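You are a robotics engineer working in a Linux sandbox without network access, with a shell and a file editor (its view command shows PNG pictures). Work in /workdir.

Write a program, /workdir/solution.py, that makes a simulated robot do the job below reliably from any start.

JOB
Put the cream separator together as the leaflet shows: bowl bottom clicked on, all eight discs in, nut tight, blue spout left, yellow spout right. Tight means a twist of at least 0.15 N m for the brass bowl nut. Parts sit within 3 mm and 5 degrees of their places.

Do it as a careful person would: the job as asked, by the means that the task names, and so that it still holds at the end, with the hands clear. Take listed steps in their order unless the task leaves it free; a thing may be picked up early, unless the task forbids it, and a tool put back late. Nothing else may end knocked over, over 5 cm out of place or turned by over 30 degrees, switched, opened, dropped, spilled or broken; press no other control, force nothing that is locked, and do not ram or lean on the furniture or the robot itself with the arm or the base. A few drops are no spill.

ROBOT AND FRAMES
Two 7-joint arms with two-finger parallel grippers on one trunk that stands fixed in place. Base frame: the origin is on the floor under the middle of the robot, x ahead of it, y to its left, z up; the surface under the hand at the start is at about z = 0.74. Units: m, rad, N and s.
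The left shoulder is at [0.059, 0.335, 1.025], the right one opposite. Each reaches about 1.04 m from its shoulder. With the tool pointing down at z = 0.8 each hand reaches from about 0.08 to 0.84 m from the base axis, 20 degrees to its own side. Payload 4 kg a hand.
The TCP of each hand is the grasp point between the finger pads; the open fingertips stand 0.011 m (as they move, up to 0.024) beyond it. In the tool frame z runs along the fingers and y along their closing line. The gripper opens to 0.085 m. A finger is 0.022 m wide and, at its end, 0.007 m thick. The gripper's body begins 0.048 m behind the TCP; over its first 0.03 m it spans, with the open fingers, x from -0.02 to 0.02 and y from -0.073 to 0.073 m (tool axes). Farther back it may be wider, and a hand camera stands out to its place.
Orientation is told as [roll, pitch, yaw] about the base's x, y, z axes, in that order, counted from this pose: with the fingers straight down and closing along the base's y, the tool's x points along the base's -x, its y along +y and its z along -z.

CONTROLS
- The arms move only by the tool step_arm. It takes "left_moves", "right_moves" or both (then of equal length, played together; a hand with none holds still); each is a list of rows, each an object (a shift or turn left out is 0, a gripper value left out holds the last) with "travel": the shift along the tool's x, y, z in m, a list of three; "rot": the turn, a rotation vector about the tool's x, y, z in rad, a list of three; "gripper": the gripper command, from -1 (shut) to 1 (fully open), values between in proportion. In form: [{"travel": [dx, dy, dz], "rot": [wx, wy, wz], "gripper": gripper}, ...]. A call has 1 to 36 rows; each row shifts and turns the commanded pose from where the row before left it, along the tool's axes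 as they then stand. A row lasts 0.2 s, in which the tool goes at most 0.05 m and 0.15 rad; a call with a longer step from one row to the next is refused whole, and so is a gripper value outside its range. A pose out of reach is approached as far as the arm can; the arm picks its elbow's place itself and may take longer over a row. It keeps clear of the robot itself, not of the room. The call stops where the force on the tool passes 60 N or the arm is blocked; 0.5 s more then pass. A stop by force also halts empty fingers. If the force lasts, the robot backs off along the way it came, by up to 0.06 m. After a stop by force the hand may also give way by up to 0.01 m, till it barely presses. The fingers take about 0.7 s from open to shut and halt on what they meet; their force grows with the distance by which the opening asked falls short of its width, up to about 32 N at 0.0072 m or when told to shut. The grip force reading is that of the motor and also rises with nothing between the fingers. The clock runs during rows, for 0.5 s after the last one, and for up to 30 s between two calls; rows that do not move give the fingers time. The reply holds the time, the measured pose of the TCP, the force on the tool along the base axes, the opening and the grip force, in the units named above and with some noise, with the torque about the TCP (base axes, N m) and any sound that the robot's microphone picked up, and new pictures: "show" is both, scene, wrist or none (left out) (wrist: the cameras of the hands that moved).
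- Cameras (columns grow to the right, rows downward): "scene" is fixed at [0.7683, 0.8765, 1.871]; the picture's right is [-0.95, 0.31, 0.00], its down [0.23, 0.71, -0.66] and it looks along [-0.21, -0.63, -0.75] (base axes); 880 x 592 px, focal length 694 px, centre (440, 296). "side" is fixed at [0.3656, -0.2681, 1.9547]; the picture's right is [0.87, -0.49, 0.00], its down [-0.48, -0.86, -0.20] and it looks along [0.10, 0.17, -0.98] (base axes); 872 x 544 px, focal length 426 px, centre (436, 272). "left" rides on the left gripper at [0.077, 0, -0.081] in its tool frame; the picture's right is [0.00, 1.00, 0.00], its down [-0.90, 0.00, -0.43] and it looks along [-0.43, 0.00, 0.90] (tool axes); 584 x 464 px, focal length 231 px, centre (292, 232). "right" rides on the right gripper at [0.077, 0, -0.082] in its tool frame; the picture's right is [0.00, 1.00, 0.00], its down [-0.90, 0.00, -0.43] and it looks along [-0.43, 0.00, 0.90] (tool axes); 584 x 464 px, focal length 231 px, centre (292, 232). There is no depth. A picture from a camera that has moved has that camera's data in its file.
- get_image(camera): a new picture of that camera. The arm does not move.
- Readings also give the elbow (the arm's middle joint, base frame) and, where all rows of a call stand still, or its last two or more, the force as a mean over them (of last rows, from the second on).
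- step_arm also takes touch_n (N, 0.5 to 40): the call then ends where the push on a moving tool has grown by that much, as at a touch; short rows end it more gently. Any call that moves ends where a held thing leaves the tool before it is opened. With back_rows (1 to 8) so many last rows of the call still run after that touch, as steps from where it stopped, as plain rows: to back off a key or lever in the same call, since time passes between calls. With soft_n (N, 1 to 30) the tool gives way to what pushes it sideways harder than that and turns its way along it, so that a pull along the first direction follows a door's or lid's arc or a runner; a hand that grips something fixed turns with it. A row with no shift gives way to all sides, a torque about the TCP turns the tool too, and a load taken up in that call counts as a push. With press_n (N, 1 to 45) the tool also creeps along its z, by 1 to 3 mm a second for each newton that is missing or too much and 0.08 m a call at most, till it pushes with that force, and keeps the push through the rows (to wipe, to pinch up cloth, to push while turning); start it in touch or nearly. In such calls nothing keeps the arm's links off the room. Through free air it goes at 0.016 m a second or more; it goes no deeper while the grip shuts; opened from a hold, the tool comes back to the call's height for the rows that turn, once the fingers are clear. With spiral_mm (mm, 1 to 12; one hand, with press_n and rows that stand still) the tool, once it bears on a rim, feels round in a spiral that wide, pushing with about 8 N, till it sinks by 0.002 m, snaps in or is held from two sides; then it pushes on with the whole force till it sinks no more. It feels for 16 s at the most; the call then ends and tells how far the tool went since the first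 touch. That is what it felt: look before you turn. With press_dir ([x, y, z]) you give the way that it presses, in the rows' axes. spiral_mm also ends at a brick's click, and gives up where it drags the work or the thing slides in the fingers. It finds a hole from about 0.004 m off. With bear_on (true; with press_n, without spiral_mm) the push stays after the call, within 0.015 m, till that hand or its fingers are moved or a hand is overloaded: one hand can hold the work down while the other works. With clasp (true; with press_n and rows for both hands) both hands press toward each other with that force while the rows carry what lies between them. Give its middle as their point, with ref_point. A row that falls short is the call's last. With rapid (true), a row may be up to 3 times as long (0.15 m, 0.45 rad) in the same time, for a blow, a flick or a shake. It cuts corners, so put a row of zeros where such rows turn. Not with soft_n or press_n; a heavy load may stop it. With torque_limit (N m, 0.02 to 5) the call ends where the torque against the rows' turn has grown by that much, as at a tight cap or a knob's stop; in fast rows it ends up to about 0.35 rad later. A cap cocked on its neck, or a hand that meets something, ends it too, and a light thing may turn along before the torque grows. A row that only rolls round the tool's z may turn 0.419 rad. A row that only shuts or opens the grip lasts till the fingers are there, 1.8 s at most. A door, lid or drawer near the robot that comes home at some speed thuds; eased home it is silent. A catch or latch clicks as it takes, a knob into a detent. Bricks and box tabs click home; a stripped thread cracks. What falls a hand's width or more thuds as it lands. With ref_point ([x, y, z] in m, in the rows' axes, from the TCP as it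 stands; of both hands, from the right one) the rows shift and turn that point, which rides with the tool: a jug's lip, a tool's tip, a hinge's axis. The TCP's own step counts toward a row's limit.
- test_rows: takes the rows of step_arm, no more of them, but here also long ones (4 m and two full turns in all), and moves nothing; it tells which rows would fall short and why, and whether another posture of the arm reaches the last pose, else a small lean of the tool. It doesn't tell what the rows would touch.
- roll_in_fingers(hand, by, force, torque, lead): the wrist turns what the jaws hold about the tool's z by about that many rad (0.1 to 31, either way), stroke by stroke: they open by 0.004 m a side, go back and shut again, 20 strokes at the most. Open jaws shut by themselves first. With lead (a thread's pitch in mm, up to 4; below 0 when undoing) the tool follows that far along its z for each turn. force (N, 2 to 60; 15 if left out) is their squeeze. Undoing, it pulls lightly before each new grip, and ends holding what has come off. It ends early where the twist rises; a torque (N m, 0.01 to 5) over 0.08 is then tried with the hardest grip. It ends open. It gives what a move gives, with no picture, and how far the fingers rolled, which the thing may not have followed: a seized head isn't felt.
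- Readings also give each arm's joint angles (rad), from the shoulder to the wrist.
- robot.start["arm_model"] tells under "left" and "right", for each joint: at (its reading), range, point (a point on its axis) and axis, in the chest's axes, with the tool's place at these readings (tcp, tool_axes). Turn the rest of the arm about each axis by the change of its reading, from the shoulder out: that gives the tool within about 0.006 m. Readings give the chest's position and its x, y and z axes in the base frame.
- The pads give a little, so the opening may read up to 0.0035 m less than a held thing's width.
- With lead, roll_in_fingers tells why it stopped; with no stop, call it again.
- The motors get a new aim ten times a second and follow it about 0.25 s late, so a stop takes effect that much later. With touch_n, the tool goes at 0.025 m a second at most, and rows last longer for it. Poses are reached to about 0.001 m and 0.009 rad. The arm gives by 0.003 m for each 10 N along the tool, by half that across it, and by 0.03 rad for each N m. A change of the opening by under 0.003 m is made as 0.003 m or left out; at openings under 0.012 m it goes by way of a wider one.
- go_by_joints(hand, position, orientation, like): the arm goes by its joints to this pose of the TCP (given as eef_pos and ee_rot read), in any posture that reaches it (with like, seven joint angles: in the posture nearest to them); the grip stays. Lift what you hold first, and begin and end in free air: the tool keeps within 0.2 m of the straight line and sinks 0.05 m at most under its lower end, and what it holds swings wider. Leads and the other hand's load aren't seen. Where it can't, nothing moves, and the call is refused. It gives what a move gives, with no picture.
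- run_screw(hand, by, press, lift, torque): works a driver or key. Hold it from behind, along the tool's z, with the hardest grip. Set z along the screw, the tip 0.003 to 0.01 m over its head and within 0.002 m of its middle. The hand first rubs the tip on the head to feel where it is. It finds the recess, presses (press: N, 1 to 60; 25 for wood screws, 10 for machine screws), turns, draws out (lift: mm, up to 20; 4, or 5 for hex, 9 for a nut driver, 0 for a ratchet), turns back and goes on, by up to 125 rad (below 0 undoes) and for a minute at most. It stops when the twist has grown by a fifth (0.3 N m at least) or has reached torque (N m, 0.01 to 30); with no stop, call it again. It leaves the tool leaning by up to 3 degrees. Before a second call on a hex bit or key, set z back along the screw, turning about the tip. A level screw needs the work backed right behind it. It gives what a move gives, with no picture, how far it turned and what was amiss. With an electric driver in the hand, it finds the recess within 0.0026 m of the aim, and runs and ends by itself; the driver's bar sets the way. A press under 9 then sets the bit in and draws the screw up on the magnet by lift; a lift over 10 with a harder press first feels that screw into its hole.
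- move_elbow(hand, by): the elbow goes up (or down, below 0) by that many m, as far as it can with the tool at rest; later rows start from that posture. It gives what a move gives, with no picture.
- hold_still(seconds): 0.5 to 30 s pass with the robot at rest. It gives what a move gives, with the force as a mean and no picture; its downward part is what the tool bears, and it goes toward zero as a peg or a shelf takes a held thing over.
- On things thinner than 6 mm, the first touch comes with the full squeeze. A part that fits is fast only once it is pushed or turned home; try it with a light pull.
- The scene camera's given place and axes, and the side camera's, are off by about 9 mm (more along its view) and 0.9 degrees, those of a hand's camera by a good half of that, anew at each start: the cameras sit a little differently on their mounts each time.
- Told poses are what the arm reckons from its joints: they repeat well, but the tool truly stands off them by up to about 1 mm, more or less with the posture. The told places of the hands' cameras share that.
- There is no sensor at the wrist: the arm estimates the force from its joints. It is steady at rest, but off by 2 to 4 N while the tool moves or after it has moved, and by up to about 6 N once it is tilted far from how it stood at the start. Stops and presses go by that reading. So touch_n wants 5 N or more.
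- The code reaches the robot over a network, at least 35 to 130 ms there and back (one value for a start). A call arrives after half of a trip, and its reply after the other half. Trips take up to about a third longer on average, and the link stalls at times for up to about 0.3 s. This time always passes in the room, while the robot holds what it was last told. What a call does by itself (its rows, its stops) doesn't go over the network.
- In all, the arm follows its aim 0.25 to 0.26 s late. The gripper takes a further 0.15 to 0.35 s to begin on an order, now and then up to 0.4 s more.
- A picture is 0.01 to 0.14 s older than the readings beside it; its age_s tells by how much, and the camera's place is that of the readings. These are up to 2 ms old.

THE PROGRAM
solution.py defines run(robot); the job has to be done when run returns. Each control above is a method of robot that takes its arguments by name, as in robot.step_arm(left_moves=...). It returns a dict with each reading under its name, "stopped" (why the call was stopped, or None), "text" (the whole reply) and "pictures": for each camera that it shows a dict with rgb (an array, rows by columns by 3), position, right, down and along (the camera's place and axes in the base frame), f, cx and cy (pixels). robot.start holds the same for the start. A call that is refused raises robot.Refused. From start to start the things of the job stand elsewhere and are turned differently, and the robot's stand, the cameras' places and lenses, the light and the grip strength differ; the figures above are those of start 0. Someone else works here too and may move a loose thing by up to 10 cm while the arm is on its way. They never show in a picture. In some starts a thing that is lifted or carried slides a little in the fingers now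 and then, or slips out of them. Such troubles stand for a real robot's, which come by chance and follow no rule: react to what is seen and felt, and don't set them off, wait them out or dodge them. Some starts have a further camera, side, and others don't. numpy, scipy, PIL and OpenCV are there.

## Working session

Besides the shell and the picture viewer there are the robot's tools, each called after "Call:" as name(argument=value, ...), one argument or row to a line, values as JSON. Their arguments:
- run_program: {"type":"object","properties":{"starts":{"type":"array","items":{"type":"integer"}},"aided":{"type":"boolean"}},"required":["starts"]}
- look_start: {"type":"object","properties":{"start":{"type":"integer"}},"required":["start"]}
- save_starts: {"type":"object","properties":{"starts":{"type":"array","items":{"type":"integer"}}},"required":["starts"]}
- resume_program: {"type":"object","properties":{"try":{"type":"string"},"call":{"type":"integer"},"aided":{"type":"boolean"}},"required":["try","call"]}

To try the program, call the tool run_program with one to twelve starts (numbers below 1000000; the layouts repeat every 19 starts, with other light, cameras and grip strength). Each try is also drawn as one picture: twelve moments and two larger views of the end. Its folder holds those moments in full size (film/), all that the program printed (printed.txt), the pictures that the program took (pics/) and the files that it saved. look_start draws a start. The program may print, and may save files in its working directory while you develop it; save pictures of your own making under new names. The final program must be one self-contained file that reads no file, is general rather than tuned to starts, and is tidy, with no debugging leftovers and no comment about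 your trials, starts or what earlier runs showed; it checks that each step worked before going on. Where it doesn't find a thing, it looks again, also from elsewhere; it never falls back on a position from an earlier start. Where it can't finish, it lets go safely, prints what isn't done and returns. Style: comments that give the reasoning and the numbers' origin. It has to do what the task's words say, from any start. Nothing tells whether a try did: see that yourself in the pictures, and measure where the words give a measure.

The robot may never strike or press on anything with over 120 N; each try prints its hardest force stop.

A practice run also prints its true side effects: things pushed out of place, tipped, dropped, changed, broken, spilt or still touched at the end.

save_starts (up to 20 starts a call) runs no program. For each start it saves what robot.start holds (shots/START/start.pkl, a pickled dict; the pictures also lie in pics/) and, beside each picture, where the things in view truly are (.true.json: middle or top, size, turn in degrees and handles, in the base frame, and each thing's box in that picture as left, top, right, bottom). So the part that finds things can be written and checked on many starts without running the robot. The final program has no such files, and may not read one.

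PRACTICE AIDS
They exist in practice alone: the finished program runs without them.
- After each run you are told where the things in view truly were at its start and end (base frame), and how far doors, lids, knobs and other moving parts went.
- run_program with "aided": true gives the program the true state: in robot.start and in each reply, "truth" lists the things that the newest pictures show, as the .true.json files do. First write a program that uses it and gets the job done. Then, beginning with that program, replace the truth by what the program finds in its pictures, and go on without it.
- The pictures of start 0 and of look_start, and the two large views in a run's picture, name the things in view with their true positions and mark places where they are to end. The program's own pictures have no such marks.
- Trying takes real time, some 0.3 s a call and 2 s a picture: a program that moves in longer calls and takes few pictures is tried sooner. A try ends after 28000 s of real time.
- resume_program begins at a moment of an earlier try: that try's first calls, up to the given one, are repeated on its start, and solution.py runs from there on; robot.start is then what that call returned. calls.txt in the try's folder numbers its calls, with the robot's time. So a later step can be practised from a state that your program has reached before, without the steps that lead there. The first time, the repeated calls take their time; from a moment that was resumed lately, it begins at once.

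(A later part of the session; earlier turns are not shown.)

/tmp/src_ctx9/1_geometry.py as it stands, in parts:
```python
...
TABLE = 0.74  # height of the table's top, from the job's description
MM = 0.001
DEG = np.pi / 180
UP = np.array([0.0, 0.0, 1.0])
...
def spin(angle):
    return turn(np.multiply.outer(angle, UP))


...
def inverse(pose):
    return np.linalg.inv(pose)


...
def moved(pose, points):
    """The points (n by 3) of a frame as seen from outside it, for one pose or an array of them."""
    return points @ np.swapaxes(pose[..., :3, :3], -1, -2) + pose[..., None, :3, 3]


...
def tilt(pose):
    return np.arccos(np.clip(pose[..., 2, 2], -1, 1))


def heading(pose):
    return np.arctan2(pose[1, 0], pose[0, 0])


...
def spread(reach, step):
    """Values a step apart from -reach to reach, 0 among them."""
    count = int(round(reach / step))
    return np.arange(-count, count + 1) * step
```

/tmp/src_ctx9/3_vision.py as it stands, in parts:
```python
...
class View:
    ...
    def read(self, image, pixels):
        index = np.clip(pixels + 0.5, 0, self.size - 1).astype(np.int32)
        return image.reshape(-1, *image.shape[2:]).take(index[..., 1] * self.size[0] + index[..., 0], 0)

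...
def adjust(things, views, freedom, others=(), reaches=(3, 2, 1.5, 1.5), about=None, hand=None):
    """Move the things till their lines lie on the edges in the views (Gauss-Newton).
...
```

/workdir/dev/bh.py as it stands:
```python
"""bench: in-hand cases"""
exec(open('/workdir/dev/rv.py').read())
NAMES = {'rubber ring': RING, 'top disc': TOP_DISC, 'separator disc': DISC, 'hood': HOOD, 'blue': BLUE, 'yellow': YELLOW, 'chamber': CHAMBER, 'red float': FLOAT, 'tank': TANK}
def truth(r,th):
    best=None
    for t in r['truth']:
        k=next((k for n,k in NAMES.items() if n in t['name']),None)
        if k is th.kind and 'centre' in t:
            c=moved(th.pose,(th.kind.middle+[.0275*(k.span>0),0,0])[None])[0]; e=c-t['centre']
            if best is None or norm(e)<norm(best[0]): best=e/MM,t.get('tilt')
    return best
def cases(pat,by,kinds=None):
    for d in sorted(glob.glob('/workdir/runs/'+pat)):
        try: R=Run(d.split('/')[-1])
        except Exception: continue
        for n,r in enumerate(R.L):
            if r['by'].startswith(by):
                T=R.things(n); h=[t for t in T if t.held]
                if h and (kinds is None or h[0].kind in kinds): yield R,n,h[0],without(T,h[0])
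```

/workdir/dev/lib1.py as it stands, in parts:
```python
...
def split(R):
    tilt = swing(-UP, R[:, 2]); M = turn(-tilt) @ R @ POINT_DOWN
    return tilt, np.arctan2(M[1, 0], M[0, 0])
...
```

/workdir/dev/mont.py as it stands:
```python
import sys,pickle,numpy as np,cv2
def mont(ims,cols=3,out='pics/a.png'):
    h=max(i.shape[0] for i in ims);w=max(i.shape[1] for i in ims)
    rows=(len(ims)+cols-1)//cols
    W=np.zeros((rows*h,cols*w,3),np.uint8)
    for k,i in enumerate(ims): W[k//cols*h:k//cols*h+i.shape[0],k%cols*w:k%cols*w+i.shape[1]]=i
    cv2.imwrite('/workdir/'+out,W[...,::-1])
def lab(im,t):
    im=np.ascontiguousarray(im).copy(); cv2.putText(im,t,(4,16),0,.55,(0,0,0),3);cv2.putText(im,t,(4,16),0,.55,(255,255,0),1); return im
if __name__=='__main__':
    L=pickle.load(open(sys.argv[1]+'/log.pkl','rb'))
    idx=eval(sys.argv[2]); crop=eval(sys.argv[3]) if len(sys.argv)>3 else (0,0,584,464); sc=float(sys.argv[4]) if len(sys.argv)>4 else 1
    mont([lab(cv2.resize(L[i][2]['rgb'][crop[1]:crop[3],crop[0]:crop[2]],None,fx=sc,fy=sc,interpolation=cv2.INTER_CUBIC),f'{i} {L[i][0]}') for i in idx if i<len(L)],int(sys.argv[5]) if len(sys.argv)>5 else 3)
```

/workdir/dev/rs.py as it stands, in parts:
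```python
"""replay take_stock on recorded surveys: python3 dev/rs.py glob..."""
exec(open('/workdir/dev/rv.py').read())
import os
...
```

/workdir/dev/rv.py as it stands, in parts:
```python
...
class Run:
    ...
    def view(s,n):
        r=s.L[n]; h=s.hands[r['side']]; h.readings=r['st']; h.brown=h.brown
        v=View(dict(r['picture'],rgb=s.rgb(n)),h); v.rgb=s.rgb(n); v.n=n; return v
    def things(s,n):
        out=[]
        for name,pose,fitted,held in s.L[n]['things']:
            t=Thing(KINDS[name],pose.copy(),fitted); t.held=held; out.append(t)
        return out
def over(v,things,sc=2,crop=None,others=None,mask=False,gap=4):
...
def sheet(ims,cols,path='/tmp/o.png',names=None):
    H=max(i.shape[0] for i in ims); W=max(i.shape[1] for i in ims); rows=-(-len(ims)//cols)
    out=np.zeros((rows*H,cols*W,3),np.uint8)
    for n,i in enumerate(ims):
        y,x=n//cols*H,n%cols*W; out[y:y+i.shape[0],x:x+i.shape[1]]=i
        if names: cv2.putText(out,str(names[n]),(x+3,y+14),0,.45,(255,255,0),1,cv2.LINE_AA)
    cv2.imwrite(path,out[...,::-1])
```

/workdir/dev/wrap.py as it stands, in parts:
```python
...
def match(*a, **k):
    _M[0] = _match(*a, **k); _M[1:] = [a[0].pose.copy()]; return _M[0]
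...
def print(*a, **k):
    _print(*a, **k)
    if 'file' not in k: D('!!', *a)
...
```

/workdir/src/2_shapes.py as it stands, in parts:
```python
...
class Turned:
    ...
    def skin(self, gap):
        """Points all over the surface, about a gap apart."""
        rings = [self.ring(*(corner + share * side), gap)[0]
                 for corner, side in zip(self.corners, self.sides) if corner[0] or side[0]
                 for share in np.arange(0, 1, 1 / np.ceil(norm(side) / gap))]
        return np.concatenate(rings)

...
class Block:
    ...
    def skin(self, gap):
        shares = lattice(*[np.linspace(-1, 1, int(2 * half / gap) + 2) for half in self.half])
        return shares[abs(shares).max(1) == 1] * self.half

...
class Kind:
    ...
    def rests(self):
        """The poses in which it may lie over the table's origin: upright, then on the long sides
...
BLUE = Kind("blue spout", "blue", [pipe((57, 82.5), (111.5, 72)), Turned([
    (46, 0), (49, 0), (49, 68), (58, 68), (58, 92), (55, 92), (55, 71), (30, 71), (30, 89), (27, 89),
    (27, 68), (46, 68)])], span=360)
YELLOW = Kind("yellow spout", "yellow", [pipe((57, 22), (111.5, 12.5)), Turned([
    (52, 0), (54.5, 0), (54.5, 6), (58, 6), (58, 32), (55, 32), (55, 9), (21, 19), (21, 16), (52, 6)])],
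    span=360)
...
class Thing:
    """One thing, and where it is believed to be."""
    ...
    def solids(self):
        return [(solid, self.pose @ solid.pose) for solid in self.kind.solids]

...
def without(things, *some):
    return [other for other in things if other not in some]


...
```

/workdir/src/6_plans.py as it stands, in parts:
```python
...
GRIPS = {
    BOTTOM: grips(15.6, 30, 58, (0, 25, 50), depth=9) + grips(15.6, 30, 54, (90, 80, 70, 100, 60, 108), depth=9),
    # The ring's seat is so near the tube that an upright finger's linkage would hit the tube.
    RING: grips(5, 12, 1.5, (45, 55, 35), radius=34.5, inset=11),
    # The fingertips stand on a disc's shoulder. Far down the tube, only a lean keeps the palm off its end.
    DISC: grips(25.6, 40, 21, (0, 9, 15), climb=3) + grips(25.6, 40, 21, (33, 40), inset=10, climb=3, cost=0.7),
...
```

```bash
cd /workdir; cat > /tmp/a.py <<'E'
exec(open('dev/rv.py').read())
ims=[];names=[]
for run in ('028*79','028*85','028*87','028*86','028*82'):
    R=Run(run)
    idx=[n for n,r in enumerate(R.L) if r['by'].startswith('sight')]
    for side,kind in (('left',BLUE),('right',YELLOW)):
        out=[]
        for n in idx:
            if R.L[n]['side']!=side: continue
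            v=R.view(n); th=R.things(n); sp=next(t for t in th if t.kind is kind); others=without(th,sp)
            adjust([sp],[v],[1.5*MM,1.5*MM,0,0,0,0],others,(4,2,1.5,1.5))
            k=replace(kind,solids=kind.solids[:1]); trials=[]
            for pose in sp.pose@spin(spread(30,6)*DEG):
                alone,turns=Thing(k,pose),pose@spin(spread(3,1)*DEG)@inverse(pose)
                trials.append((match(alone,[v],[replace(sp,pose=pose),*others],turns),alone.pose))
            f,p=max(trials,key=lambda x:x[0]); sp.pose=p
            w=match(sp,[v],others)
            tr=[t['yaw'] for t in R.L[n]['truth'] if kind.name.split()[0] in t['name']]
            out.append('%d:%.2f/%.2f h%.0f t%s'%(n,f,w,heading(p)/DEG,tr))
            if n==min(i for i in idx if R.L[i]['side']==side) and len(ims)<6: ims.append(over(v,[sp],1,others=th)); names.append(run+' %d'%n)
        print(run,side,' '.join(out[:9]))
sheet(ims,2,names=names)
E
python3 /tmp/a.py
```

```text
028*79 left 272:0.22/0.47 h89 t[-92.0] 273:0.24/0.43 h88 t[-92.0] 274:0.25/0.44 h87 t[-92.0] 275:0.23/0.44 h88 t[-92.0] 276:0.25/0.48 h87 t[-92.0] 277:0.24/0.47 h89 t[-92.0] 278:0.23/0.44 h88 t[-92.0] 279:0.22/0.44 h88 t[-92.0] 280:0.25/0.45 h87 t[-92.0]
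028*79 right 283:0.32/0.55 h-89 t[-89.0]
028*85 left 183:0.33/0.52 h89 t[-91.0] 185:0.32/0.54 h88 t[-91.0] 187:0.27/0.48 h89 t[-91.0] 189:0.30/0.51 h89 t[-91.0] 191:0.32/0.54 h89 t[-91.0] 193:0.29/0.53 h89 t[-91.0] 195:0.30/0.50 h90 t[-90.0] 197:0.28/0.50 h90 t[-90.0] 198:0.29/0.51 h91 t[-90.0]
028*85 right 184:0.33/0.58 h-89 t[-90.0] 186:0.38/0.62 h-89 t[-90.0] 188:0.40/0.60 h-89 t[-89.0] 190:0.37/0.64 h-98 t[-98.0] 192:0.37/0.64 h-98 t[-98.0] 194:0.38/0.65 h-97 t[-97.0] 196:0.36/0.62 h-92 t[-93.0] 199:0.32/0.60 h-87 t[-87.0] 201:0.38/0.65 h-90 t[-90.0]
028*87 left 204:0.30/0.51 h88 t[-93.0] 206:0.23/0.54 h88 t[-93.0] 207:0.29/0.59 h87 t[-93.0] 208:0.32/0.57 h87 t[-93.0] 210:0.35/0.58 h91 t[-90.0] 212:0.31/0.56 h90 t[-90.0] 214:0.31/0.56 h91 t[-90.0] 216:0.30/0.56 h91 t[-90.0] 218:0.32/0.57 h91 t[-90.0]
028*87 right 205:0.34/0.59 h-96 t[-97.0] 209:0.31/0.56 h-94 t[-94.0] 211:0.32/0.55 h-90 t[-89.0] 213:0.33/0.57 h-90 t[-89.0] 215:0.38/0.59 h-90 t[-90.0] 217:0.38/0.58 h-97 t[-97.0] 219:0.37/0.61 h-97 t[-97.0] 221:0.34/0.51 h-98 t[-98.0] 223:0.35/0.59 h-90 t[-90.0]
028*86 left 218:0.28/0.49 h91 t[-89.0] 220:0.31/0.49 h91 t[-89.0] 222:0.28/0.52 h91 t[-89.0] 224:0.32/0.47 h89 t[-91.0] 226:0.29/0.49 h90 t[-91.0] 228:0.31/0.51 h89 t[-91.0] 230:0.30/0.52 h90 t[-91.0] 232:0.27/0.52 h90 t[-91.0] 233:0.26/0.49 h90 t[-91.0]
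028*86 right 219:0.36/0.60 h-90 t[-90.0] 221:0.36/0.57 h-90 t[-90.0] 223:0.34/0.58 h-91 t[-91.0] 225:0.32/0.59 h-96 t[-96.0] 227:0.37/0.61 h-96 t[-96.0] 229:0.33/0.59 h-95 t[-95.0] 231:0.37/0.59 h-89 t[-89.0] 234:0.35/0.61 h-86 t[-86.0] 236:0.38/0.57 h-89 t[-89.0]
028*82 left 212:0.28/0.47 h94 t[-87.0] 213:0.30/0.48 h94 t[-87.0] 215:0.25/0.49 h90 t[-91.0] 217:0.29/0.54 h90 t[-91.0] 219:0.29/0.58 h90 t[-91.0] 221:0.30/0.54 h89 t[-91.0] 223:0.27/0.53 h90 t[-91.0] 225:0.28/0.56 h90 t[-91.0] 227:0.29/0.56 h89 t[-90.0]
028*82 right 214:0.34/0.53 h-91 t[-93.0] 216:0.35/0.62 h-90 t[-91.0] 218:0.33/0.59 h-91 t[-91.0] 220:0.35/0.60 h-91 t[-90.0] 222:0.35/0.59 h-97 t[-97.0] 224:0.37/0.63 h-97 t[-97.0] 226:0.33/0.61 h-97 t[-96.0] 228:0.35/0.61 h-90 t[-90.0] 231:0.36/0.63 h-84 t[-83.0]
```

View /tmp/o.png

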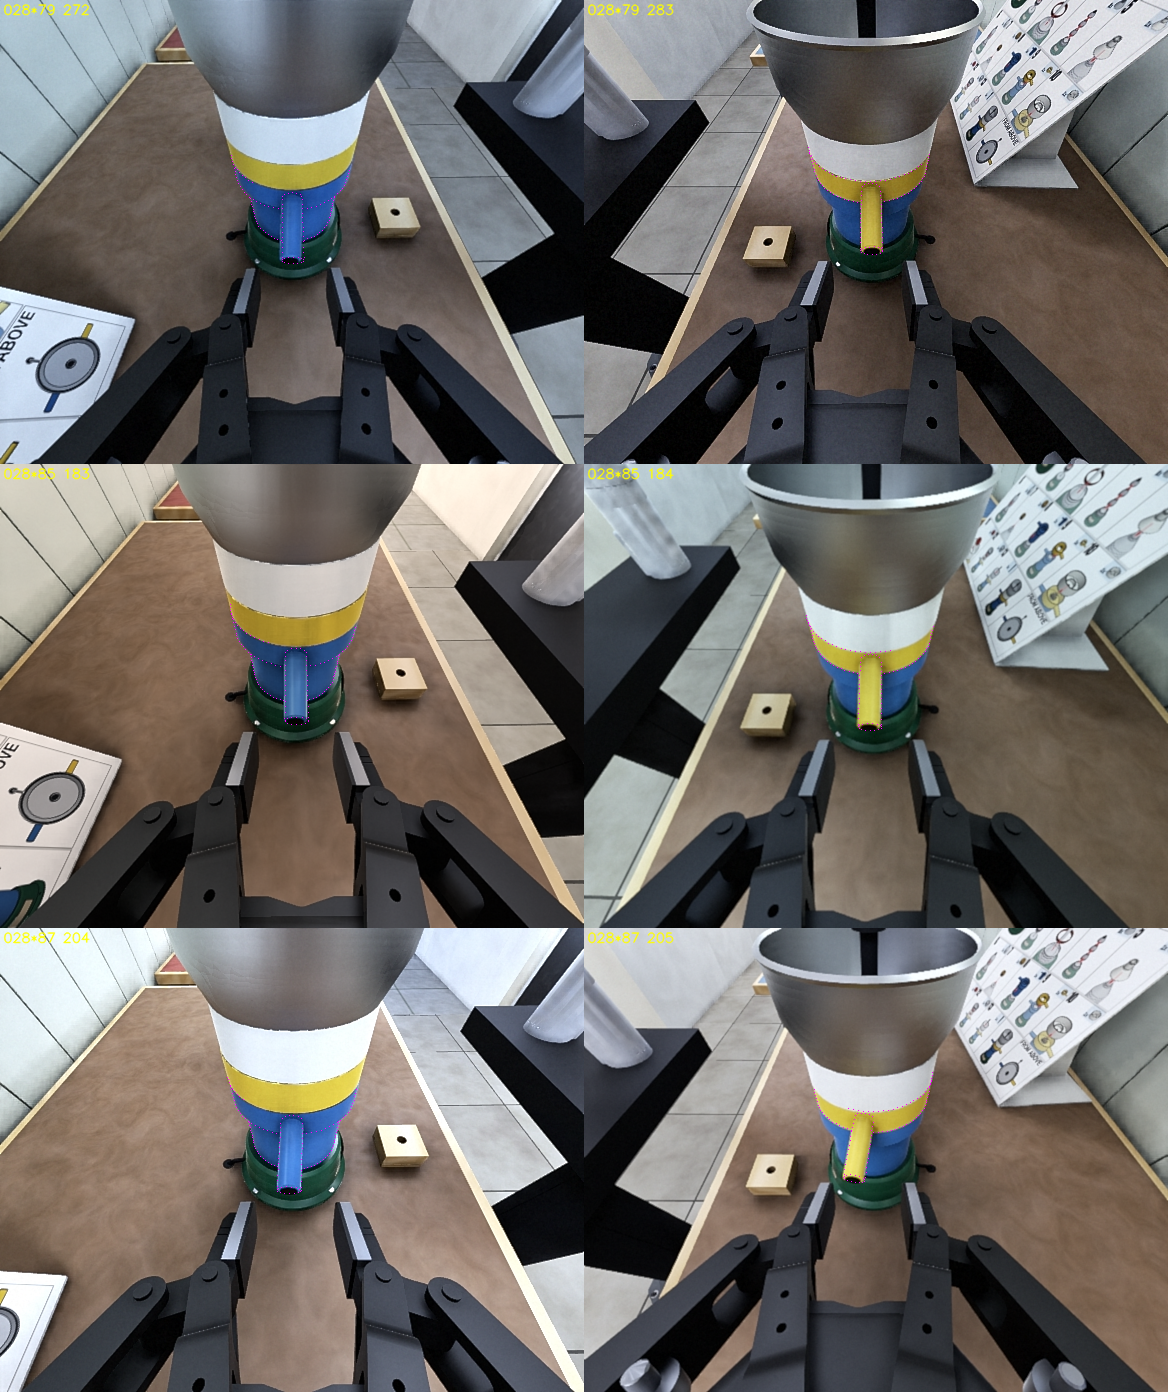

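```bash
cd /workdir; cat > /tmp/a.py <<'E'
exec(open('dev/rv.py').read())
for run in ('028*79','028*85','028*82'):
    R=Run(run)
    idx=[n for n,r in enumerate(R.L) if r['by'].startswith('sight')]
    for side,kind in (('left',BLUE),('right',YELLOW)):
        n=[i for i in idx if R.L[i]['side']==side][0]
        v=R.view(n); th=R.things(n); sp=next(t for t in th if t.kind is kind); others=without(th,sp)
        k=replace(kind,solids=kind.solids[:1]); out=[]
        for pose in sp.pose@spin(spread(48,6)*DEG):
            alone,turns=Thing(k,pose),pose@spin(spread(3,1)*DEG)@inverse(pose)
            out.append('%.2f'%match(alone,[v],[replace(sp,pose=pose),*others],turns))
        print(run,side,*out)
E
python3 /tmp/a.py; for s in 82 86 87 85; do echo == $s; grep "SIGHT\|turned op\|SPOIL\|MEND" runs/028_start$s/dev.txt | cut -d' ' -f2- | cut -c1-150 | sed 's/float \[[^]]*\]//' | awk 'NR<=3 || /SPOIL|MEND|turned op/ || /SIGHT yell/' | cut -c1-140; done | head -90
```

```text
028*79 left 0.01 -0.00 0.02 -0.03 -0.01 0.03 0.08 0.09 0.22 0.10 0.03 0.05 0.07 0.03 0.06 0.06 -0.04
028*79 right 0.00 -0.02 -0.00 0.01 0.03 0.03 0.06 0.08 0.30 0.19 0.10 0.06 0.04 0.01 0.02 0.01 0.02
028*85 left 0.02 0.06 0.05 0.04 0.05 0.09 0.07 0.09 0.33 0.10 0.08 0.06 0.04 0.02 0.05 0.06 0.07
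028*85 right 0.03 0.01 0.03 0.07 0.08 0.01 0.10 0.14 0.33 0.12 0.10 0.05 0.07 0.07 0.04 -0.01 -0.00
028*82 left 0.01 0.03 0.06 0.01 0.03 0.07 0.04 0.09 0.22 0.20 0.10 0.04 0.04 0.03 0.01 0.02 0.01
028*82 right 0.01 0.02 0.05 0.08 0.04 0.07 0.14 0.29 0.29 0.11 0.06 0.02 0.02 0.04 0.03 0.01 0.01
== 82
  SIGHT blue turned 3.7 [-0.3 -0.5] v212 | amber [ 0.9 -0.8] blue [ 1.3 -1.2] y-87  tank [0.9 0.2] yell [ 1.9 -0.3] y-90
  SIGHT blue turned 3.7 [ 0.3 -0.9] v213 | amber [ 0.9 -0.8] blue [ 1.3 -1.2] y-87  tank [0.9 0.2] yell [ 1.9 -0.3] y-90
  turned op 16.8 [ 0.2 -2.5  7.9] [4.3 1.1 1.8]
  SIGHT yell turned -1.5 [-0.9 -0.8] v214 | amber [ 0.9 -0.8] blue [ 0.4 -1.3] y-91  tank [-0.1  0.2] yell [ 1.3 -0.3] y-93
  turned op 16.8 [ 0.6  1.7 -0.4] [-2.9  1.4  1. ]
  SIGHT yell turned 0.0 [ 0.2 -2.2] v216 | amber [ 1.9 -0.8] blue [ 0.4 -1.3] y-91  tank [ 1.9 -1.8] yell [ 0.4 -1.3] y-91
SPOIL 0 -8
  SIGHT yell turned 7.0 [ 0.1 -2.3] v218 | amber [ 1.9 -0.8] blue [ 0.4 -1.3] y-91  tank [ 1.9 -1.8] yell [ 0.4 -1.3] y-91
  turned op 16.8 [-1.5 -3.3  5.3] [ 5.4 -2.8  7.6]
  SIGHT yell turned 7.0 [ 0.7 -2.3] v220 | amber [ 0.9 -1.8] blue [ 0.9 -2.3] y-90  tank [ 0.9 -1.8] yell [-0.1 -1.3] y-90
  turned op 16.8 [0.  1.3 0.1] [-2.8  2.2  0.5]
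  SIGHT yell turned 1.0 [-0.1 -2.9] v222 | amber [-0.1 -1.8] blue [-0.6 -2.3] y-91  tank [-0.1 -2.8] yell [ 0.3 -1.5] y-97
MEND
  SIGHT yell turned -7.0 [-0.6 -2.8] v224 | amber [-0.1 -1.8] blue [-0.6 -2.3] y-91  tank [-0.1 -2.8] yell [ 0.3 -1.5] y-97
  turned op 16.8 [ 0.6 -2.   5.8] [ 7.2 -1.8  4.1]
  SIGHT yell turned -7.0 [-0.8 -2.8] v226 | amber [-0.1 -1.8] blue [-0.6 -1.3] y-91  tank [-0.1 -2.8] yell [-0.2 -1.4] y-96
  turned op 16.8 [-0.9  2.5 -0.1] [-4.1  2.8 -0.1]
  SIGHT yell turned -0.0 [-0.9 -3.1] v228 | amber [-1.1 -1.8] blue [-0.1 -2.3] y-90  tank [-1.1 -2.8] yell [-0.1 -1.3] y-90
SPOIL 6 0
  turned op 16.8 [ 0.6 -1.8  4.5] [3.8 0.4 3.1]
  SIGHT yell turned 6.0 [-0.3 -2.9] v231 | amber [-0.1 -2.8] blue [-0.2 -2.1] y-84  tank [-0.1 -2.8] yell [-0.4 -1.5] y-83
  turned op 16.8 [1.9 1.6 0.7] [-3.6  2.9  2.5]
  SIGHT yell turned 0.0 [ 0.  -3.4] v233 | amber [-0.1 -2.8] blue [-0.2 -2.1] y-84  tank [-0.1 -3.8] yell [ 0.9 -1.3] y-90
MEND
  turned op 16.8 [-1.  -3.3  2.9] [0.3 1.1 5.5]
  SIGHT yell turned -5.0 [ 0.6 -3.6] v236 | amber [ 0.9 -2.8] blue [ 0.9 -2.3] y-90  tank [-0.1 -3.8] yell [ 1.8 -1.4] y-96
  turned op 16.8 [-0.6  1.9  3.8] [-5.8  4.6 -0.1]
  SIGHT yell turned 0.0 [-0.1 -3.2] v238 | amber [-0.1 -2.8] blue [ 0.9 -2.3] y-90  tank [-0.1 -3.8] yell [ 0.9 -1.3] y-90
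== 86
  SIGHT blue turned 0.7 [ 1.5 -0.5] v218 | amber [1.1 0.5] blue [1.5 0. ] y-89  tank [1.1 0.5] yell [1.1 0. ] y-90
  SIGHT yell turned 0.4 [ 1.2 -0.6] v219 | amber [1.1 0.5] blue [1.5 0. ] y-89  tank [1.1 0.5] yell [1.1 0. ] y-90
SPOIL 0 -8
  SIGHT yell turned 8.4 [ 1.3 -0.5] v221 | amber [1.1 0.5] blue [1.5 0. ] y-89  tank [1.1 0.5] yell [1.1 0. ] y-90
  turned op 16.8 [-1.3 -1.2  4. ] [ 4.5 -3.7  6.2]
  SIGHT yell turned 7.4 [ 0.7 -0.1] v223 | amber [0.1 0.5] blue [1.1 0. ] y-90  tank [0.1 0.5] yell [ 1.5 -0. ] y-91
  turned op 16.8 [ 0.3  0.9 -1.3] [ 1.7 -0.1 -2.6]
  SIGHT yell turned 2.0 [ 0.1 -1. ] v225 | amber [-0.9 -0.5] blue [-0.4  0. ] y-91  tank [-0.9 -1.5] yell [-0.1 -0.1] y-96
MEND
  SIGHT yell turned -6.0 [-0.3 -1. ] v227 | amber [-0.9 -0.5] blue [-0.4  0. ] y-91  tank [-0.9 -1.5] yell [-0.1 -0.1] y-96
  turned op 16.8 [-3.  -0.7  1.8] [ 3.8 -1.9  4.6]
  SIGHT yell turned -5.0 [ 1.  -1.7] v229 | amber [ 0.1 -1.5] blue [ 0.1 -1. ] y-90  tank [-0.9 -2.5] yell [ 0.5 -0.1] y-95
  turned op 16.8 [-0.8  0.8  0.1] [-3.4 -1.1  0. ]
  SIGHT yell turned 1.0 [ 0.7 -1.7] v231 | amber [ 0.1 -0.5] blue [-0.4 -1. ] y-91  tank [0.1 0.5] yell [-0.4 -1. ] y-89
SPOIL 6 0
  turned op 16.8 [-2.3 -1.4  1.2] [ 1.8 -3.   6.9]
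  SIGHT yell turned 4.0 [ 0.7 -1.7] v234 | amber [ 1.1 -1.5] blue [-0.1 -0.8] y-84  tank [0.1 0.5] yell [ 0.1 -1.1] y-86
  turned op 16.8 [-2.3 -0.5  0. ] [ 0.6  0.2 -0.6]
  SIGHT yell turned 1.0 [ 0.7 -1.6] v236 | amber [-0.9 -1.5] blue [-0.1 -0.8] y-84  tank [-2.9 -1.5] yell [ 0.6 -1. ] y-89
MEND
  turned op 16.8 [-2.5 -0.7  3.3] [ 5.5 -2.1  8. ]
  SIGHT yell turned -5.0 [ 0.1 -1.2] v239 | amber [-0.9 -0.5] blue [-0.4 -1. ] y-91  tank [-2.9 -0.5] yell [ 0.5 -0.1] y-95
  turned op 16.8 [-0.9 -0.8 -0.6] [ 1.4 -0.8 -1.9]
  SIGHT yell turned 0.0 [ 0.4 -1.3] v241 | amber [-0.9 -0.5] blue [ 0.1 -1. ] y-90  tank [-2.9 -0.5] yell [0.1 0. ] y-90
== 87
  SIGHT blue turned -2.3 [ 1.9 -0.3] v204 | amber [ 2.1 -1.2] blue [1.7 0.3] y-93  tank [ 1.1 -0.2] yell [2.5 0. ] y-97
  SIGHT yell turned -6.1 [ 2.1 -0.7] v205 | amber [ 2.1 -1.2] blue [1.7 0.3] y-93  tank [ 1.1 -0.2] yell [2.5 0. ] y-97
  SIGHT blue turned -3.3 [ 1.7 -0.1] v207 | amber [ 2.1 -1.2] blue [1.7 0.3] y-93  tank [ 1.1 -0.2] yell [2.5 0. ] y-97
  turned op 16.8 [2.8 2.6 0.8] [1.7 1.  0.1]
  SIGHT yell turned -4.1 [ 2.2 -1.8] v209 | amber [ 1.1 -1.2] blue [1.1 0.3] y-90  tank [ 0.1 -0.2] yell [ 2.  -0.8] y-94
  turned op 16.8 [0.3 0.7 0.9] [-2.1  1.   1.9]
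  SIGHT yell turned 0.0 [ 1.9 -1.3] v211 | amber [ 0.1 -0.2] blue [ 1.1 -0.7] y-90  tank [-0.9 -0.2] yell [1.6 0.2] y-89
SPOIL 0 -8
  SIGHT yell turned 8.0 [ 1.7 -1.5] v213 | amber [ 0.1 -0.2] blue [ 1.1 -0.7] y-90  tank [-0.9 -0.2] yell [1.6 0.2] y-89
  turned op 16.8 [3.8 1.8 0.7] [ 1.8 -0.9  0.2]
  SIGHT yell turned 8.0 [ 1.4 -0.8] v215 | amber [0.1 0.8] blue [1.1 0.3] y-90  tank [-0.9  0.8] yell [1.1 0.3] y-90
  turned op 16.8 [ 0.7  0.9 -1.6] [ 0.  -0.3  2.3]
  SIGHT yell turned 1.0 [ 1.7 -0.9] v217 | amber [1.1 0.8] blue [1.1 0.3] y-90  tank [0.1 0.8] yell [1.5 0. ] y-97
MEND
  SIGHT yell turned -7.0 [ 1.3 -0.9] v219 | amber [1.1 0.8] blue [1.1 0.3] y-90  tank [0.1 0.8] yell [1.5 0. ] y-97
  turned op 16.8 [3.7 0.9 1.7] [3.  0.2 0.2]
  SIGHT yell turned -8.0 [ 0.9 -0.2] v221 | amber [1.1 0.8] blue [1.1 0.3] y-90  tank [ 0.1 -0.2] yell [1.9 1. ] y-98
  turned op 16.8 [ 1.1 -0.3 -0.7] [-1.5  2.   1.8]
  SIGHT yell turned 0.0 [ 1.2 -1.2] v223 | amber [ 0.1 -1.2] blue [1.1 0.3] y-90  tank [-0.9 -1.2] yell [1.1 0.3] y-90
SPOIL 6 0
  turned op 16.8 [6.  0.5 1.6] [4.4 0.4 2. ]
  SIGHT yell turned 6.0 [ 1.3 -1.4] v226 | amber [ 0.1 -1.2] blue [2.  0.4] y-84  tank [ 0.1 -1.2] yell [2.2 0.1] y-84
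  turned op 16.8 [ 2.7 -1.4 -0.5] [0.8 1.1 1.4]
  SIGHT yell turned 0.0 [ 1.5 -1.7] v228 | amber [ 0.1 -0.2] blue [2.  0.4] y-84  tank [-0.9 -1.2] yell [2.1 0.3] y-90
MEND
  turned op 16.8 [2.1 2.2 0. ] [ 0.6  2.7 -3.4]
  SIGHT yell turned -7.0 [ 2.3 -1.6] v231 | amber [ 1.1 -0.2] blue [2.1 0.3] y-90  tank [ 0.1 -1.2] yell [2.5 0. ] y-97
  turned op 16.8 [ 0.9  0.6 -1.6] [-1.9  4.   2.4]
  SIGHT yell turned 0.0 [ 2.4 -1.4] v233 | amber [ 1.1 -1.2] blue [ 2.1 -0.7] y-90  tank [ 0.1 -1.2] yell [2.1 0.3] y-90
== 85
  SIGHT blue turned -0.7 [1.1 0.4] v183 | amber [0.2 0. ] blue [-0.3  0.5] y-91  tank [0.2 0. ] yell [0.2 1.5] y-90
  SIGHT yell turned 0.8 [-0.7  0.5] v184 | amber [0.2 0. ] blue [-0.3  0.5] y-91  tank [0.2 0. ] yell [0.2 1.5] y-90
SPOIL 0 -8
  SIGHT yell turned 8.8 [-1.   0.4] v186 | amber [0.2 0. ] blue [-0.3  0.5] y-91  tank [0.2 0. ] yell [0.2 1.5] y-90
  turned op 16.6 [ 0.7 -0.3 -1.1] [ 0.3 -1.6 -2.2]
```

```bash
cd /workdir; grep -n "!!" runs/028_start8[1567]/dev.txt runs/028_start79/dev.txt runs/028_start80/dev.txt runs/028_start82/dev.txt | grep -v "plug: not\|pipe isn't" | sed 's/runs.028_start//; s/.dev.txt//' | cut -c1-200; echo; sed -n 1,34p runs/028_start86/dev.txt | cut -c1-180
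```

```text
81:18:[173|367] !! rubber ring: not where it was: rubber ring
81:52:[314|784] !! disc: the fingers shut to 16 mm, which isn't the disc
81:55:[340|856] !! disc: the fingers shut to 16 mm, which isn't the disc
81:58:[358|916] !! disc: the fingers shut to 16 mm, which isn't the disc
81:61:[380|985] !! disc: the fingers shut to 16 mm, which isn't the disc
81:64:[408|1067] !! disc: the fingers shut to 16 mm, which isn't the disc
81:67:[434|1126] !! disc: the fingers shut to 16 mm, which isn't the disc
81:70:[463|1196] !! disc: the fingers shut to 16 mm, which isn't the disc
81:73:[487|1258] !! disc: the fingers shut to 16 mm, which isn't the disc
81:121:[682|1806] !! disc: the fingers shut to 16 mm, which isn't the disc
81:132:[752|2117] !! disc: the disc stays 9 mm too high
81:288:[1754|8048] !! nut: the nut didn't get tight: 
81:297:[2122|12449] !! nut: the nut didn't get tight: 
81:306:[2492|16680] !! nut: the nut didn't get tight: 
81:315:[2859|21170] !! nut: the nut didn't get tight: 
81:324:[3234|25614] !! nut: the nut didn't get tight: 
85:104:[522|1350] !! disc: the fingers shut to 0 mm, which isn't the disc
85:106:[533|1378] !! disc: not where it was: disc
85:293:[1511|6420] !! The separator is put together.
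86:12:[130|292] !! bowl bottom: the bowl bottom stays 6 mm too high
86:28:[197|434] !! rubber ring: the rubber ring has turned in the fingers
86:221:[965|2918] !! top disc: stopped in row 11 (left hand): the held thing left the tool; the commanded pose is now the measured one
86:285:[1361|5072] !! float chamber: stopped in row 5 (right hand): the held thing left the tool; the commanded pose is now the measured one
86:370:[1785|7044] !! The separator is put together.
87:269:[1316|4972] !! float: the float isn't seen to have reached its seat
87:276:[1348|5334] !! float: the float stays 9 mm too high
87:283:[1379|5608] !! float: the float stays 8 mm too high
87:290:[1410|5862] !! float: the float stays 8 mm too high
87:369:[1805|7876] !! The separator is put together.
79:107:[530|1367] !! disc: stopped in row 5 (right hand): the held thing left the tool; the commanded pose is now the measured one
79:131:[634|1639] !! disc: the fingers shut to 16 mm, which isn't the disc
79:134:[671|1748] !! disc: the fingers shut to 18 mm, which isn't the disc
79:137:[695|1824] !! disc: the fingers shut to 16 mm, which isn't the disc
79:147:[738|1938] !! disc: the disc isn't seen to have reached its seat
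79:152:[745|1968] !! disc: stopped in row 2 (left hand): the held thing left the tool; the commanded pose is now the measured one
79:155:[780|2051] !! disc: not where it was: plug
79:184:[913|2482] !! disc: the disc isn't seen to have reached its seat
79:438:[2078|7268] !! The separator is put together. The disc may not sit well. The spouts may not sit well.
80:64:[326|812] !! disc: the disc isn't seen to have reached its seat
80:72:[361|972] !! disc: the disc stays 5 mm too high
80:81:[410|1171] !! disc: the disc stays 5 mm too high
80:93:[454|1303] !! disc: not where it was: disc
80:314:[1949|6657] !! Gave up: the plug couldn't be put in. Not done: plug
82:33:[243|547] !! disc: the disc has been moved
82:76:[454|1104] !! disc: the disc isn't seen to have reached its seat
82:85:[486|1221] !! disc: the disc stays 7 mm too high
82:114:[593|1508] !! disc: stopped in row 4 (right hand): the held thing left the tool; the commanded pose is now the measured one
82:233:[1138|3562] !! nut: the nut didn't get tight: the grip shut on nothing
82:242:[1513|7785] !! nut: the nut didn't get tight: 
82:251:[1886|12362] !! nut: the nut didn't get tight: 
82:258:[2095|14762] !! nut: the nut didn't get tight: the grip shut on nothing
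82:381:[2667|18117] !! The separator is put together.

[66|166] survey [(array([ 3.1,  0.3, -0.3]), array([-0.4, -5.4,  3.8])), (array([ 2.6,  1.8, -5.7]), array([-4.4, -2.1, -0.2]))] missing [] propped ['leaflet'] base [487.7  68.9 74
[66|189] BOWL BOTTOM left c0.7 (0.583,0.202,0.779 f102 l24) (0.480,0.082,0.862 f-59 l90)  seat
[89|208]   inspect v15 0.61 no truth 
[106|237]   fingers 0.48 v17 no truth op 15.5 chg [0.7 0.3 0.2] 0.3
[106|239]   held left c0.3 (0.584,0.202,0.814 f102 l24) (0.480,0.082,0.861 f-59 l90)  seat
[106|239]   NOLOW
[115|261]   fingers 0.51 v18 no truth op 15.5 chg [0.1 0.2 0.2] 0.4
[115|261]   host 0.00 moved [0. 0.] at [487.7  68.9]
[123|275]   lower TOUCH [ 0.6  0.  73.8] [-3.  -0.3  0.8]
[124|279]   lower TOUCH [ 0.5  0.  73.8] [-3.6 -0.6  1.4]
[130|292]   SPIRAL [ 0.7 -0.5 73.8] stopped in row 2 (left hand): it sank and bears again, or is held from
[130|292] !! bowl bottom: the bowl bottom stays 6 mm too high
[133|299]   held left c0.3 (0.481,0.082,0.901 f-59 l90) (0.480,0.083,0.861 f-59 l90)  seat
[134|303]   fingers 0.54 v19 no truth op 15.5 chg [-6.  -0.  -0.2] 0.7
[134|303]   host 0.00 moved [0. 0.] at [487.7  68.9]
[140|315]   lower  [ 0.  -0.1 67.1] [-2.5 -1.4  3.5]
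[140|316]   fingers 0.52 v20 no truth op 15.5 chg [ 0.  -0.1  0. ] 0.2
[147|330]   check1 0.58 v21 off [0.  0.4 1.1] axis [0.  0.4] tilt 0.8  seat no truth
[155|342]   check2 0.63 v22 off [-0.1  0.2  0.8] axis [-0.1  0.2] tilt 0.3  seat no truth
[164|361]      ['heard: snap']
[167|366]   click
[167|367] RUBBER RING left c0.7 (0.530,0.573,0.766 f0 l45) (0.513,0.094,0.846 f-59 l45)  seat
[175|383]   inspect v24 0.88 err [ 0.6 -1.   0.5] tilt 0.0/0 
[188|409]   fingers 0.78 v26 err [-0.3 -1.   0.2] tilt 1.3/1 op 4.0 chg [1.2 0.4 0.2] 1.6
[188|410]   held left c0.7 (0.530,0.573,0.801 f0 l44) (0.513,0.095,0.846 f-60 l43)  seat
[197|434]   fingers 0.77 v27 err [ 0.3 -3.1 -2.6] tilt 7.8/3 op 4.0 chg [-0.5  0.1  7.7] 8.2
[197|434]   host 0.00 moved [0. 0.] at [487.7  68.9]
[197|434] !! rubber ring: the rubber ring has turned in the fingers
[200|441]   held left c0.3 (0.477,0.058,0.955 f-60 l43) (0.509,0.102,0.849 f-60 l51)  seat
[201|445]   fingers 0.76 v28 err [ 0.6 -3.1 -1.6] tilt 0.4/8 op 4.0 chg [ 0.1 -0.  -0. ] 0.3
[201|445]   host 0.00 moved [0. 0.] at [487.7  68.9]
[210|473]   lower  [ 0.2 -0.  87.6] [-1.4 -1.   0.8]
[210|475]   fingers 0.74 v29 err [ 0.7 -2.9 -2. ] tilt 0.8/7 op 4.0 chg [ 0.2  0.2 -0.1] 0.6
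[210|475]   host 0.58 moved [0.1 0.9] at [487.8  69.8]
```

```bash
cd /workdir; cat > /tmp/a.py <<'E'
exec(open('dev/rv.py').read())
for k in GRIPS:
    s=k.solids[-1]; d=s.distances==0; r,c=np.nonzero(d); z=(r*s.CELL-s.BORDER); w=c*s.CELL
    zc=(z*w).sum()/w.sum(); zs=s.skin(2*MM)[:,2].mean()
    out=[]
    for p in k.rests()[1:]:
        P=moved(p,s.skin(1*MM)); low=P[P[:,2]<TABLE+.3*MM]
        for zz in (zc,zs):
            com=moved(p,UP[None]*zz)[0]; out.append('%.0f: %.1f %.1f h%.0f'%(tilt(p)/DEG,(com[0]-low[:,0].min())/MM,(low[:,0].max()-com[0])/MM,(com[2]-TABLE)/MM) if len(low) else '-')
    print(k.name,'com %.1f skin %.1f'%(zc/MM,zs/MM),' | '.join(out))
E
python3 /tmp/a.py; cat dev/pl.py | head -40; cat dev/state.py; grep -n "float" runs/02[345]*/dev.txt | grep "FOUND\|Gave" | cut -c1-200
```

```text
bowl bottom com 17.8 skin 25.8 109: 16.6 82.7 h37 | 109: 24.2 75.1 h34
rubber ring com 2.5 skin 2.5 
disc com 12.4 skin 12.2 124: 27.7 -0.9 h19 | 124: 27.6 -0.8 h19 | 180: 12.8 12.8 h14 | 180: 12.8 12.8 h14
top disc com 17.3 skin 14.9 117: 29.4 11.0 h20 | 117: 27.2 13.2 h21 | 180: 13.0 13.0 h19 | 180: 13.0 13.0 h21
hood com 42.3 skin 41.1 118: 10.4 32.6 h36 | 118: 9.3 33.7 h37 | 180: 17.0 17.0 h46 | 180: 17.0 17.0 h47 | 90: 42.3 7.7 h37 | 90: 41.1 8.9 h37
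nut com 4.8 skin 4.8 90: 4.1 4.2 h15 | 90: 4.2 4.1 h15
blue spout com 54.3 skin 54.6 180: 58.0 58.0 h38 | 180: 58.0 58.0 h37 | 82: 47.4 23.2 h56 | 82: 47.8 22.9 h56 | 82: 47.4 23.2 h56 | 82: 47.8 22.9 h56
yellow spout com 14.2 skin 14.4 180: 58.0 58.0 h18 | 180: 58.0 58.0 h18
float chamber com 14.2 skin 16.1 180: 58.0 58.0 h26 | 180: 58.0 58.0 h24 | 90: 8.2 25.8 h58 | 90: 10.1 23.9 h58
float com 6.8 skin 7.1 151: 18.2 1.6 h16 | 151: 18.4 1.4 h15 | 180: 6.8 6.8 h14 | 180: 6.8 6.8 h14
tank com 24.4 skin 28.7 180: 71.5 71.5 h41 | 180: 71.5 71.5 h37
plug com 50.7 skin 47.7 85: 48.0 14.8 h10 | 85: 45.1 17.7 h10
"""planner replay"""
exec(open('/workdir/dev/bh.py').read())
def desc(p):
    l, f = lean_and_facing(p); return '(%.3f,%.3f,%.3f f%d l%d)' % (*place(p), f / DEG, norm(l) / DEG)
def mkscene(T):
    b=next(t for t in T if t.kind is BASE); T.sort(key=lambda t:t is not b); x,y=place(b.pose)[:2]
    return Scene(np.float32([(x-.24,y-.635),(x+.435,y-.635),(x+.435,y+.635),(x-.24,y+.635)]),T)
def mkhands(R=None):
    hs=[]
    for s in ('left','right'):
        h=Hand(None,{s+'_ee_rot':[0,0,0],s+'_eef_pos':[0,0,0]},s); h.pose=h.home; h.readings={s+'_joint angles':[0]*7,s+'_opening':.085}; h.camera=R.hands[s].camera if R else None; hs.append(h)
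    return hs
def topview(sc,path='/tmp/o.png'):
    im=np.full((800,1400,3),230,np.uint8); f=lambda p:np.c_[700-p[:,1]*1000,1100-p[:,0]*1000].astype(np.int32)
    cv2.polylines(im,[f(sc.table)],True,(0,0,0))
    for t in sc.things:
        p=f(t.footprint()[:,0]); cv2.polylines(im,[p],True,(200,0,0)); cv2.putText(im,t.kind.name[:9],tuple(int(a) for a in p.mean(0)-(25,0)),0,.4,(0,0,0))
    cv2.imwrite(path,cv2.resize(im[100:],None,fx=.7,fy=.7,interpolation=cv2.INTER_AREA))
"""state.py run view -> dev/x_state.py (the job's belief at that view) and the call number of that picture"""
exec(open('/workdir/dev/pl.py').read())
import base64
run,n=sys.argv[1],int(sys.argv[2]); R=Run(run); r=R.L[n]
blob=dict(things=r['things'],mounts={s:(h.mount,h.camera) for s,h in R.hands.items()},side=r['side'])
calls=[l.split()[0] for l in open(R.dir+'/calls.txt') if 'get_image' in l]
open('/workdir/dev/x_state.py','w').write('''
import base64
_B = pickle.loads(base64.b64decode(%r))
_KINDS = {k.name: k for k in list(globals().values()) if isinstance(k, Kind)}
def restore(job):
    T = [Thing(_KINDS[n], p, f) for n, p, f, h in _B['things']]
    b = next(t for t in T if t.kind is BASE); T.sort(key=lambda t: (t is not b, not t.fitted, t.pose[2, 3])); x, y = place(b.pose)[:2]
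    job.scene = Scene(np.float32([(x - .24, y - .635), (x + .435, y - .635), (x + .435, y + .635), (x - .24, y + .635)]), T)
    for h in job.hands: h.mount, h.camera = _B['mounts'][h.side]; h.heard = 'snap'
    job.to_do = STEPS[sum(t.fitted for t in T) - 1:]; job.tight = True
    return next(h for h in job.hands if h.side == _B['side'])
''' % base64.b64encode(pickle.dumps(blob)).decode())
print('call',calls[n],r['by'],r['side'],[t[0] for t in r['things'] if t[2]][-2:],'held',[t[0] for t in r['things'] if t[3]])
runs/023_start47/dev.txt:205:[950|2175] !! Gave up: the nut wouldn't go in. Not done: nut, blue spout, yellow spout, float chamber, float, tank, plug
runs/024_start49/dev.txt:201:[1071|2866] !! Gave up: the yellow spout wouldn't go in. Not done: yellow spout, float chamber, float, tank, plug
runs/025_start67/dev.txt:120:[901|1476] !! Gave up: the disc couldn't be put in. Not done: disc, top disc, hood, nut, blue spout, yellow spout, float chamber, float, tank, plug
runs/025_start74/dev.txt:194:[1034|2222]   FOUND [('float', array([ 593.8, -108.5,  750.5]), 180, False)]
runs/025_start74/dev.txt:197:[1051|2248]   FOUND [('float', array([ 594.8, -107.9,  750.5]), 180, False)]
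runs/025_start74/dev.txt:200:[1065|2271]   FOUND [('float', array([ 593.9, -107.9,  750.5]), 0, False)]
runs/025_start76/dev.txt:118:[844|1410] !! Gave up: the disc couldn't be put in. Not done: disc, top disc, hood, nut, blue spout, yellow spout, float chamber, float, tank, plug
```

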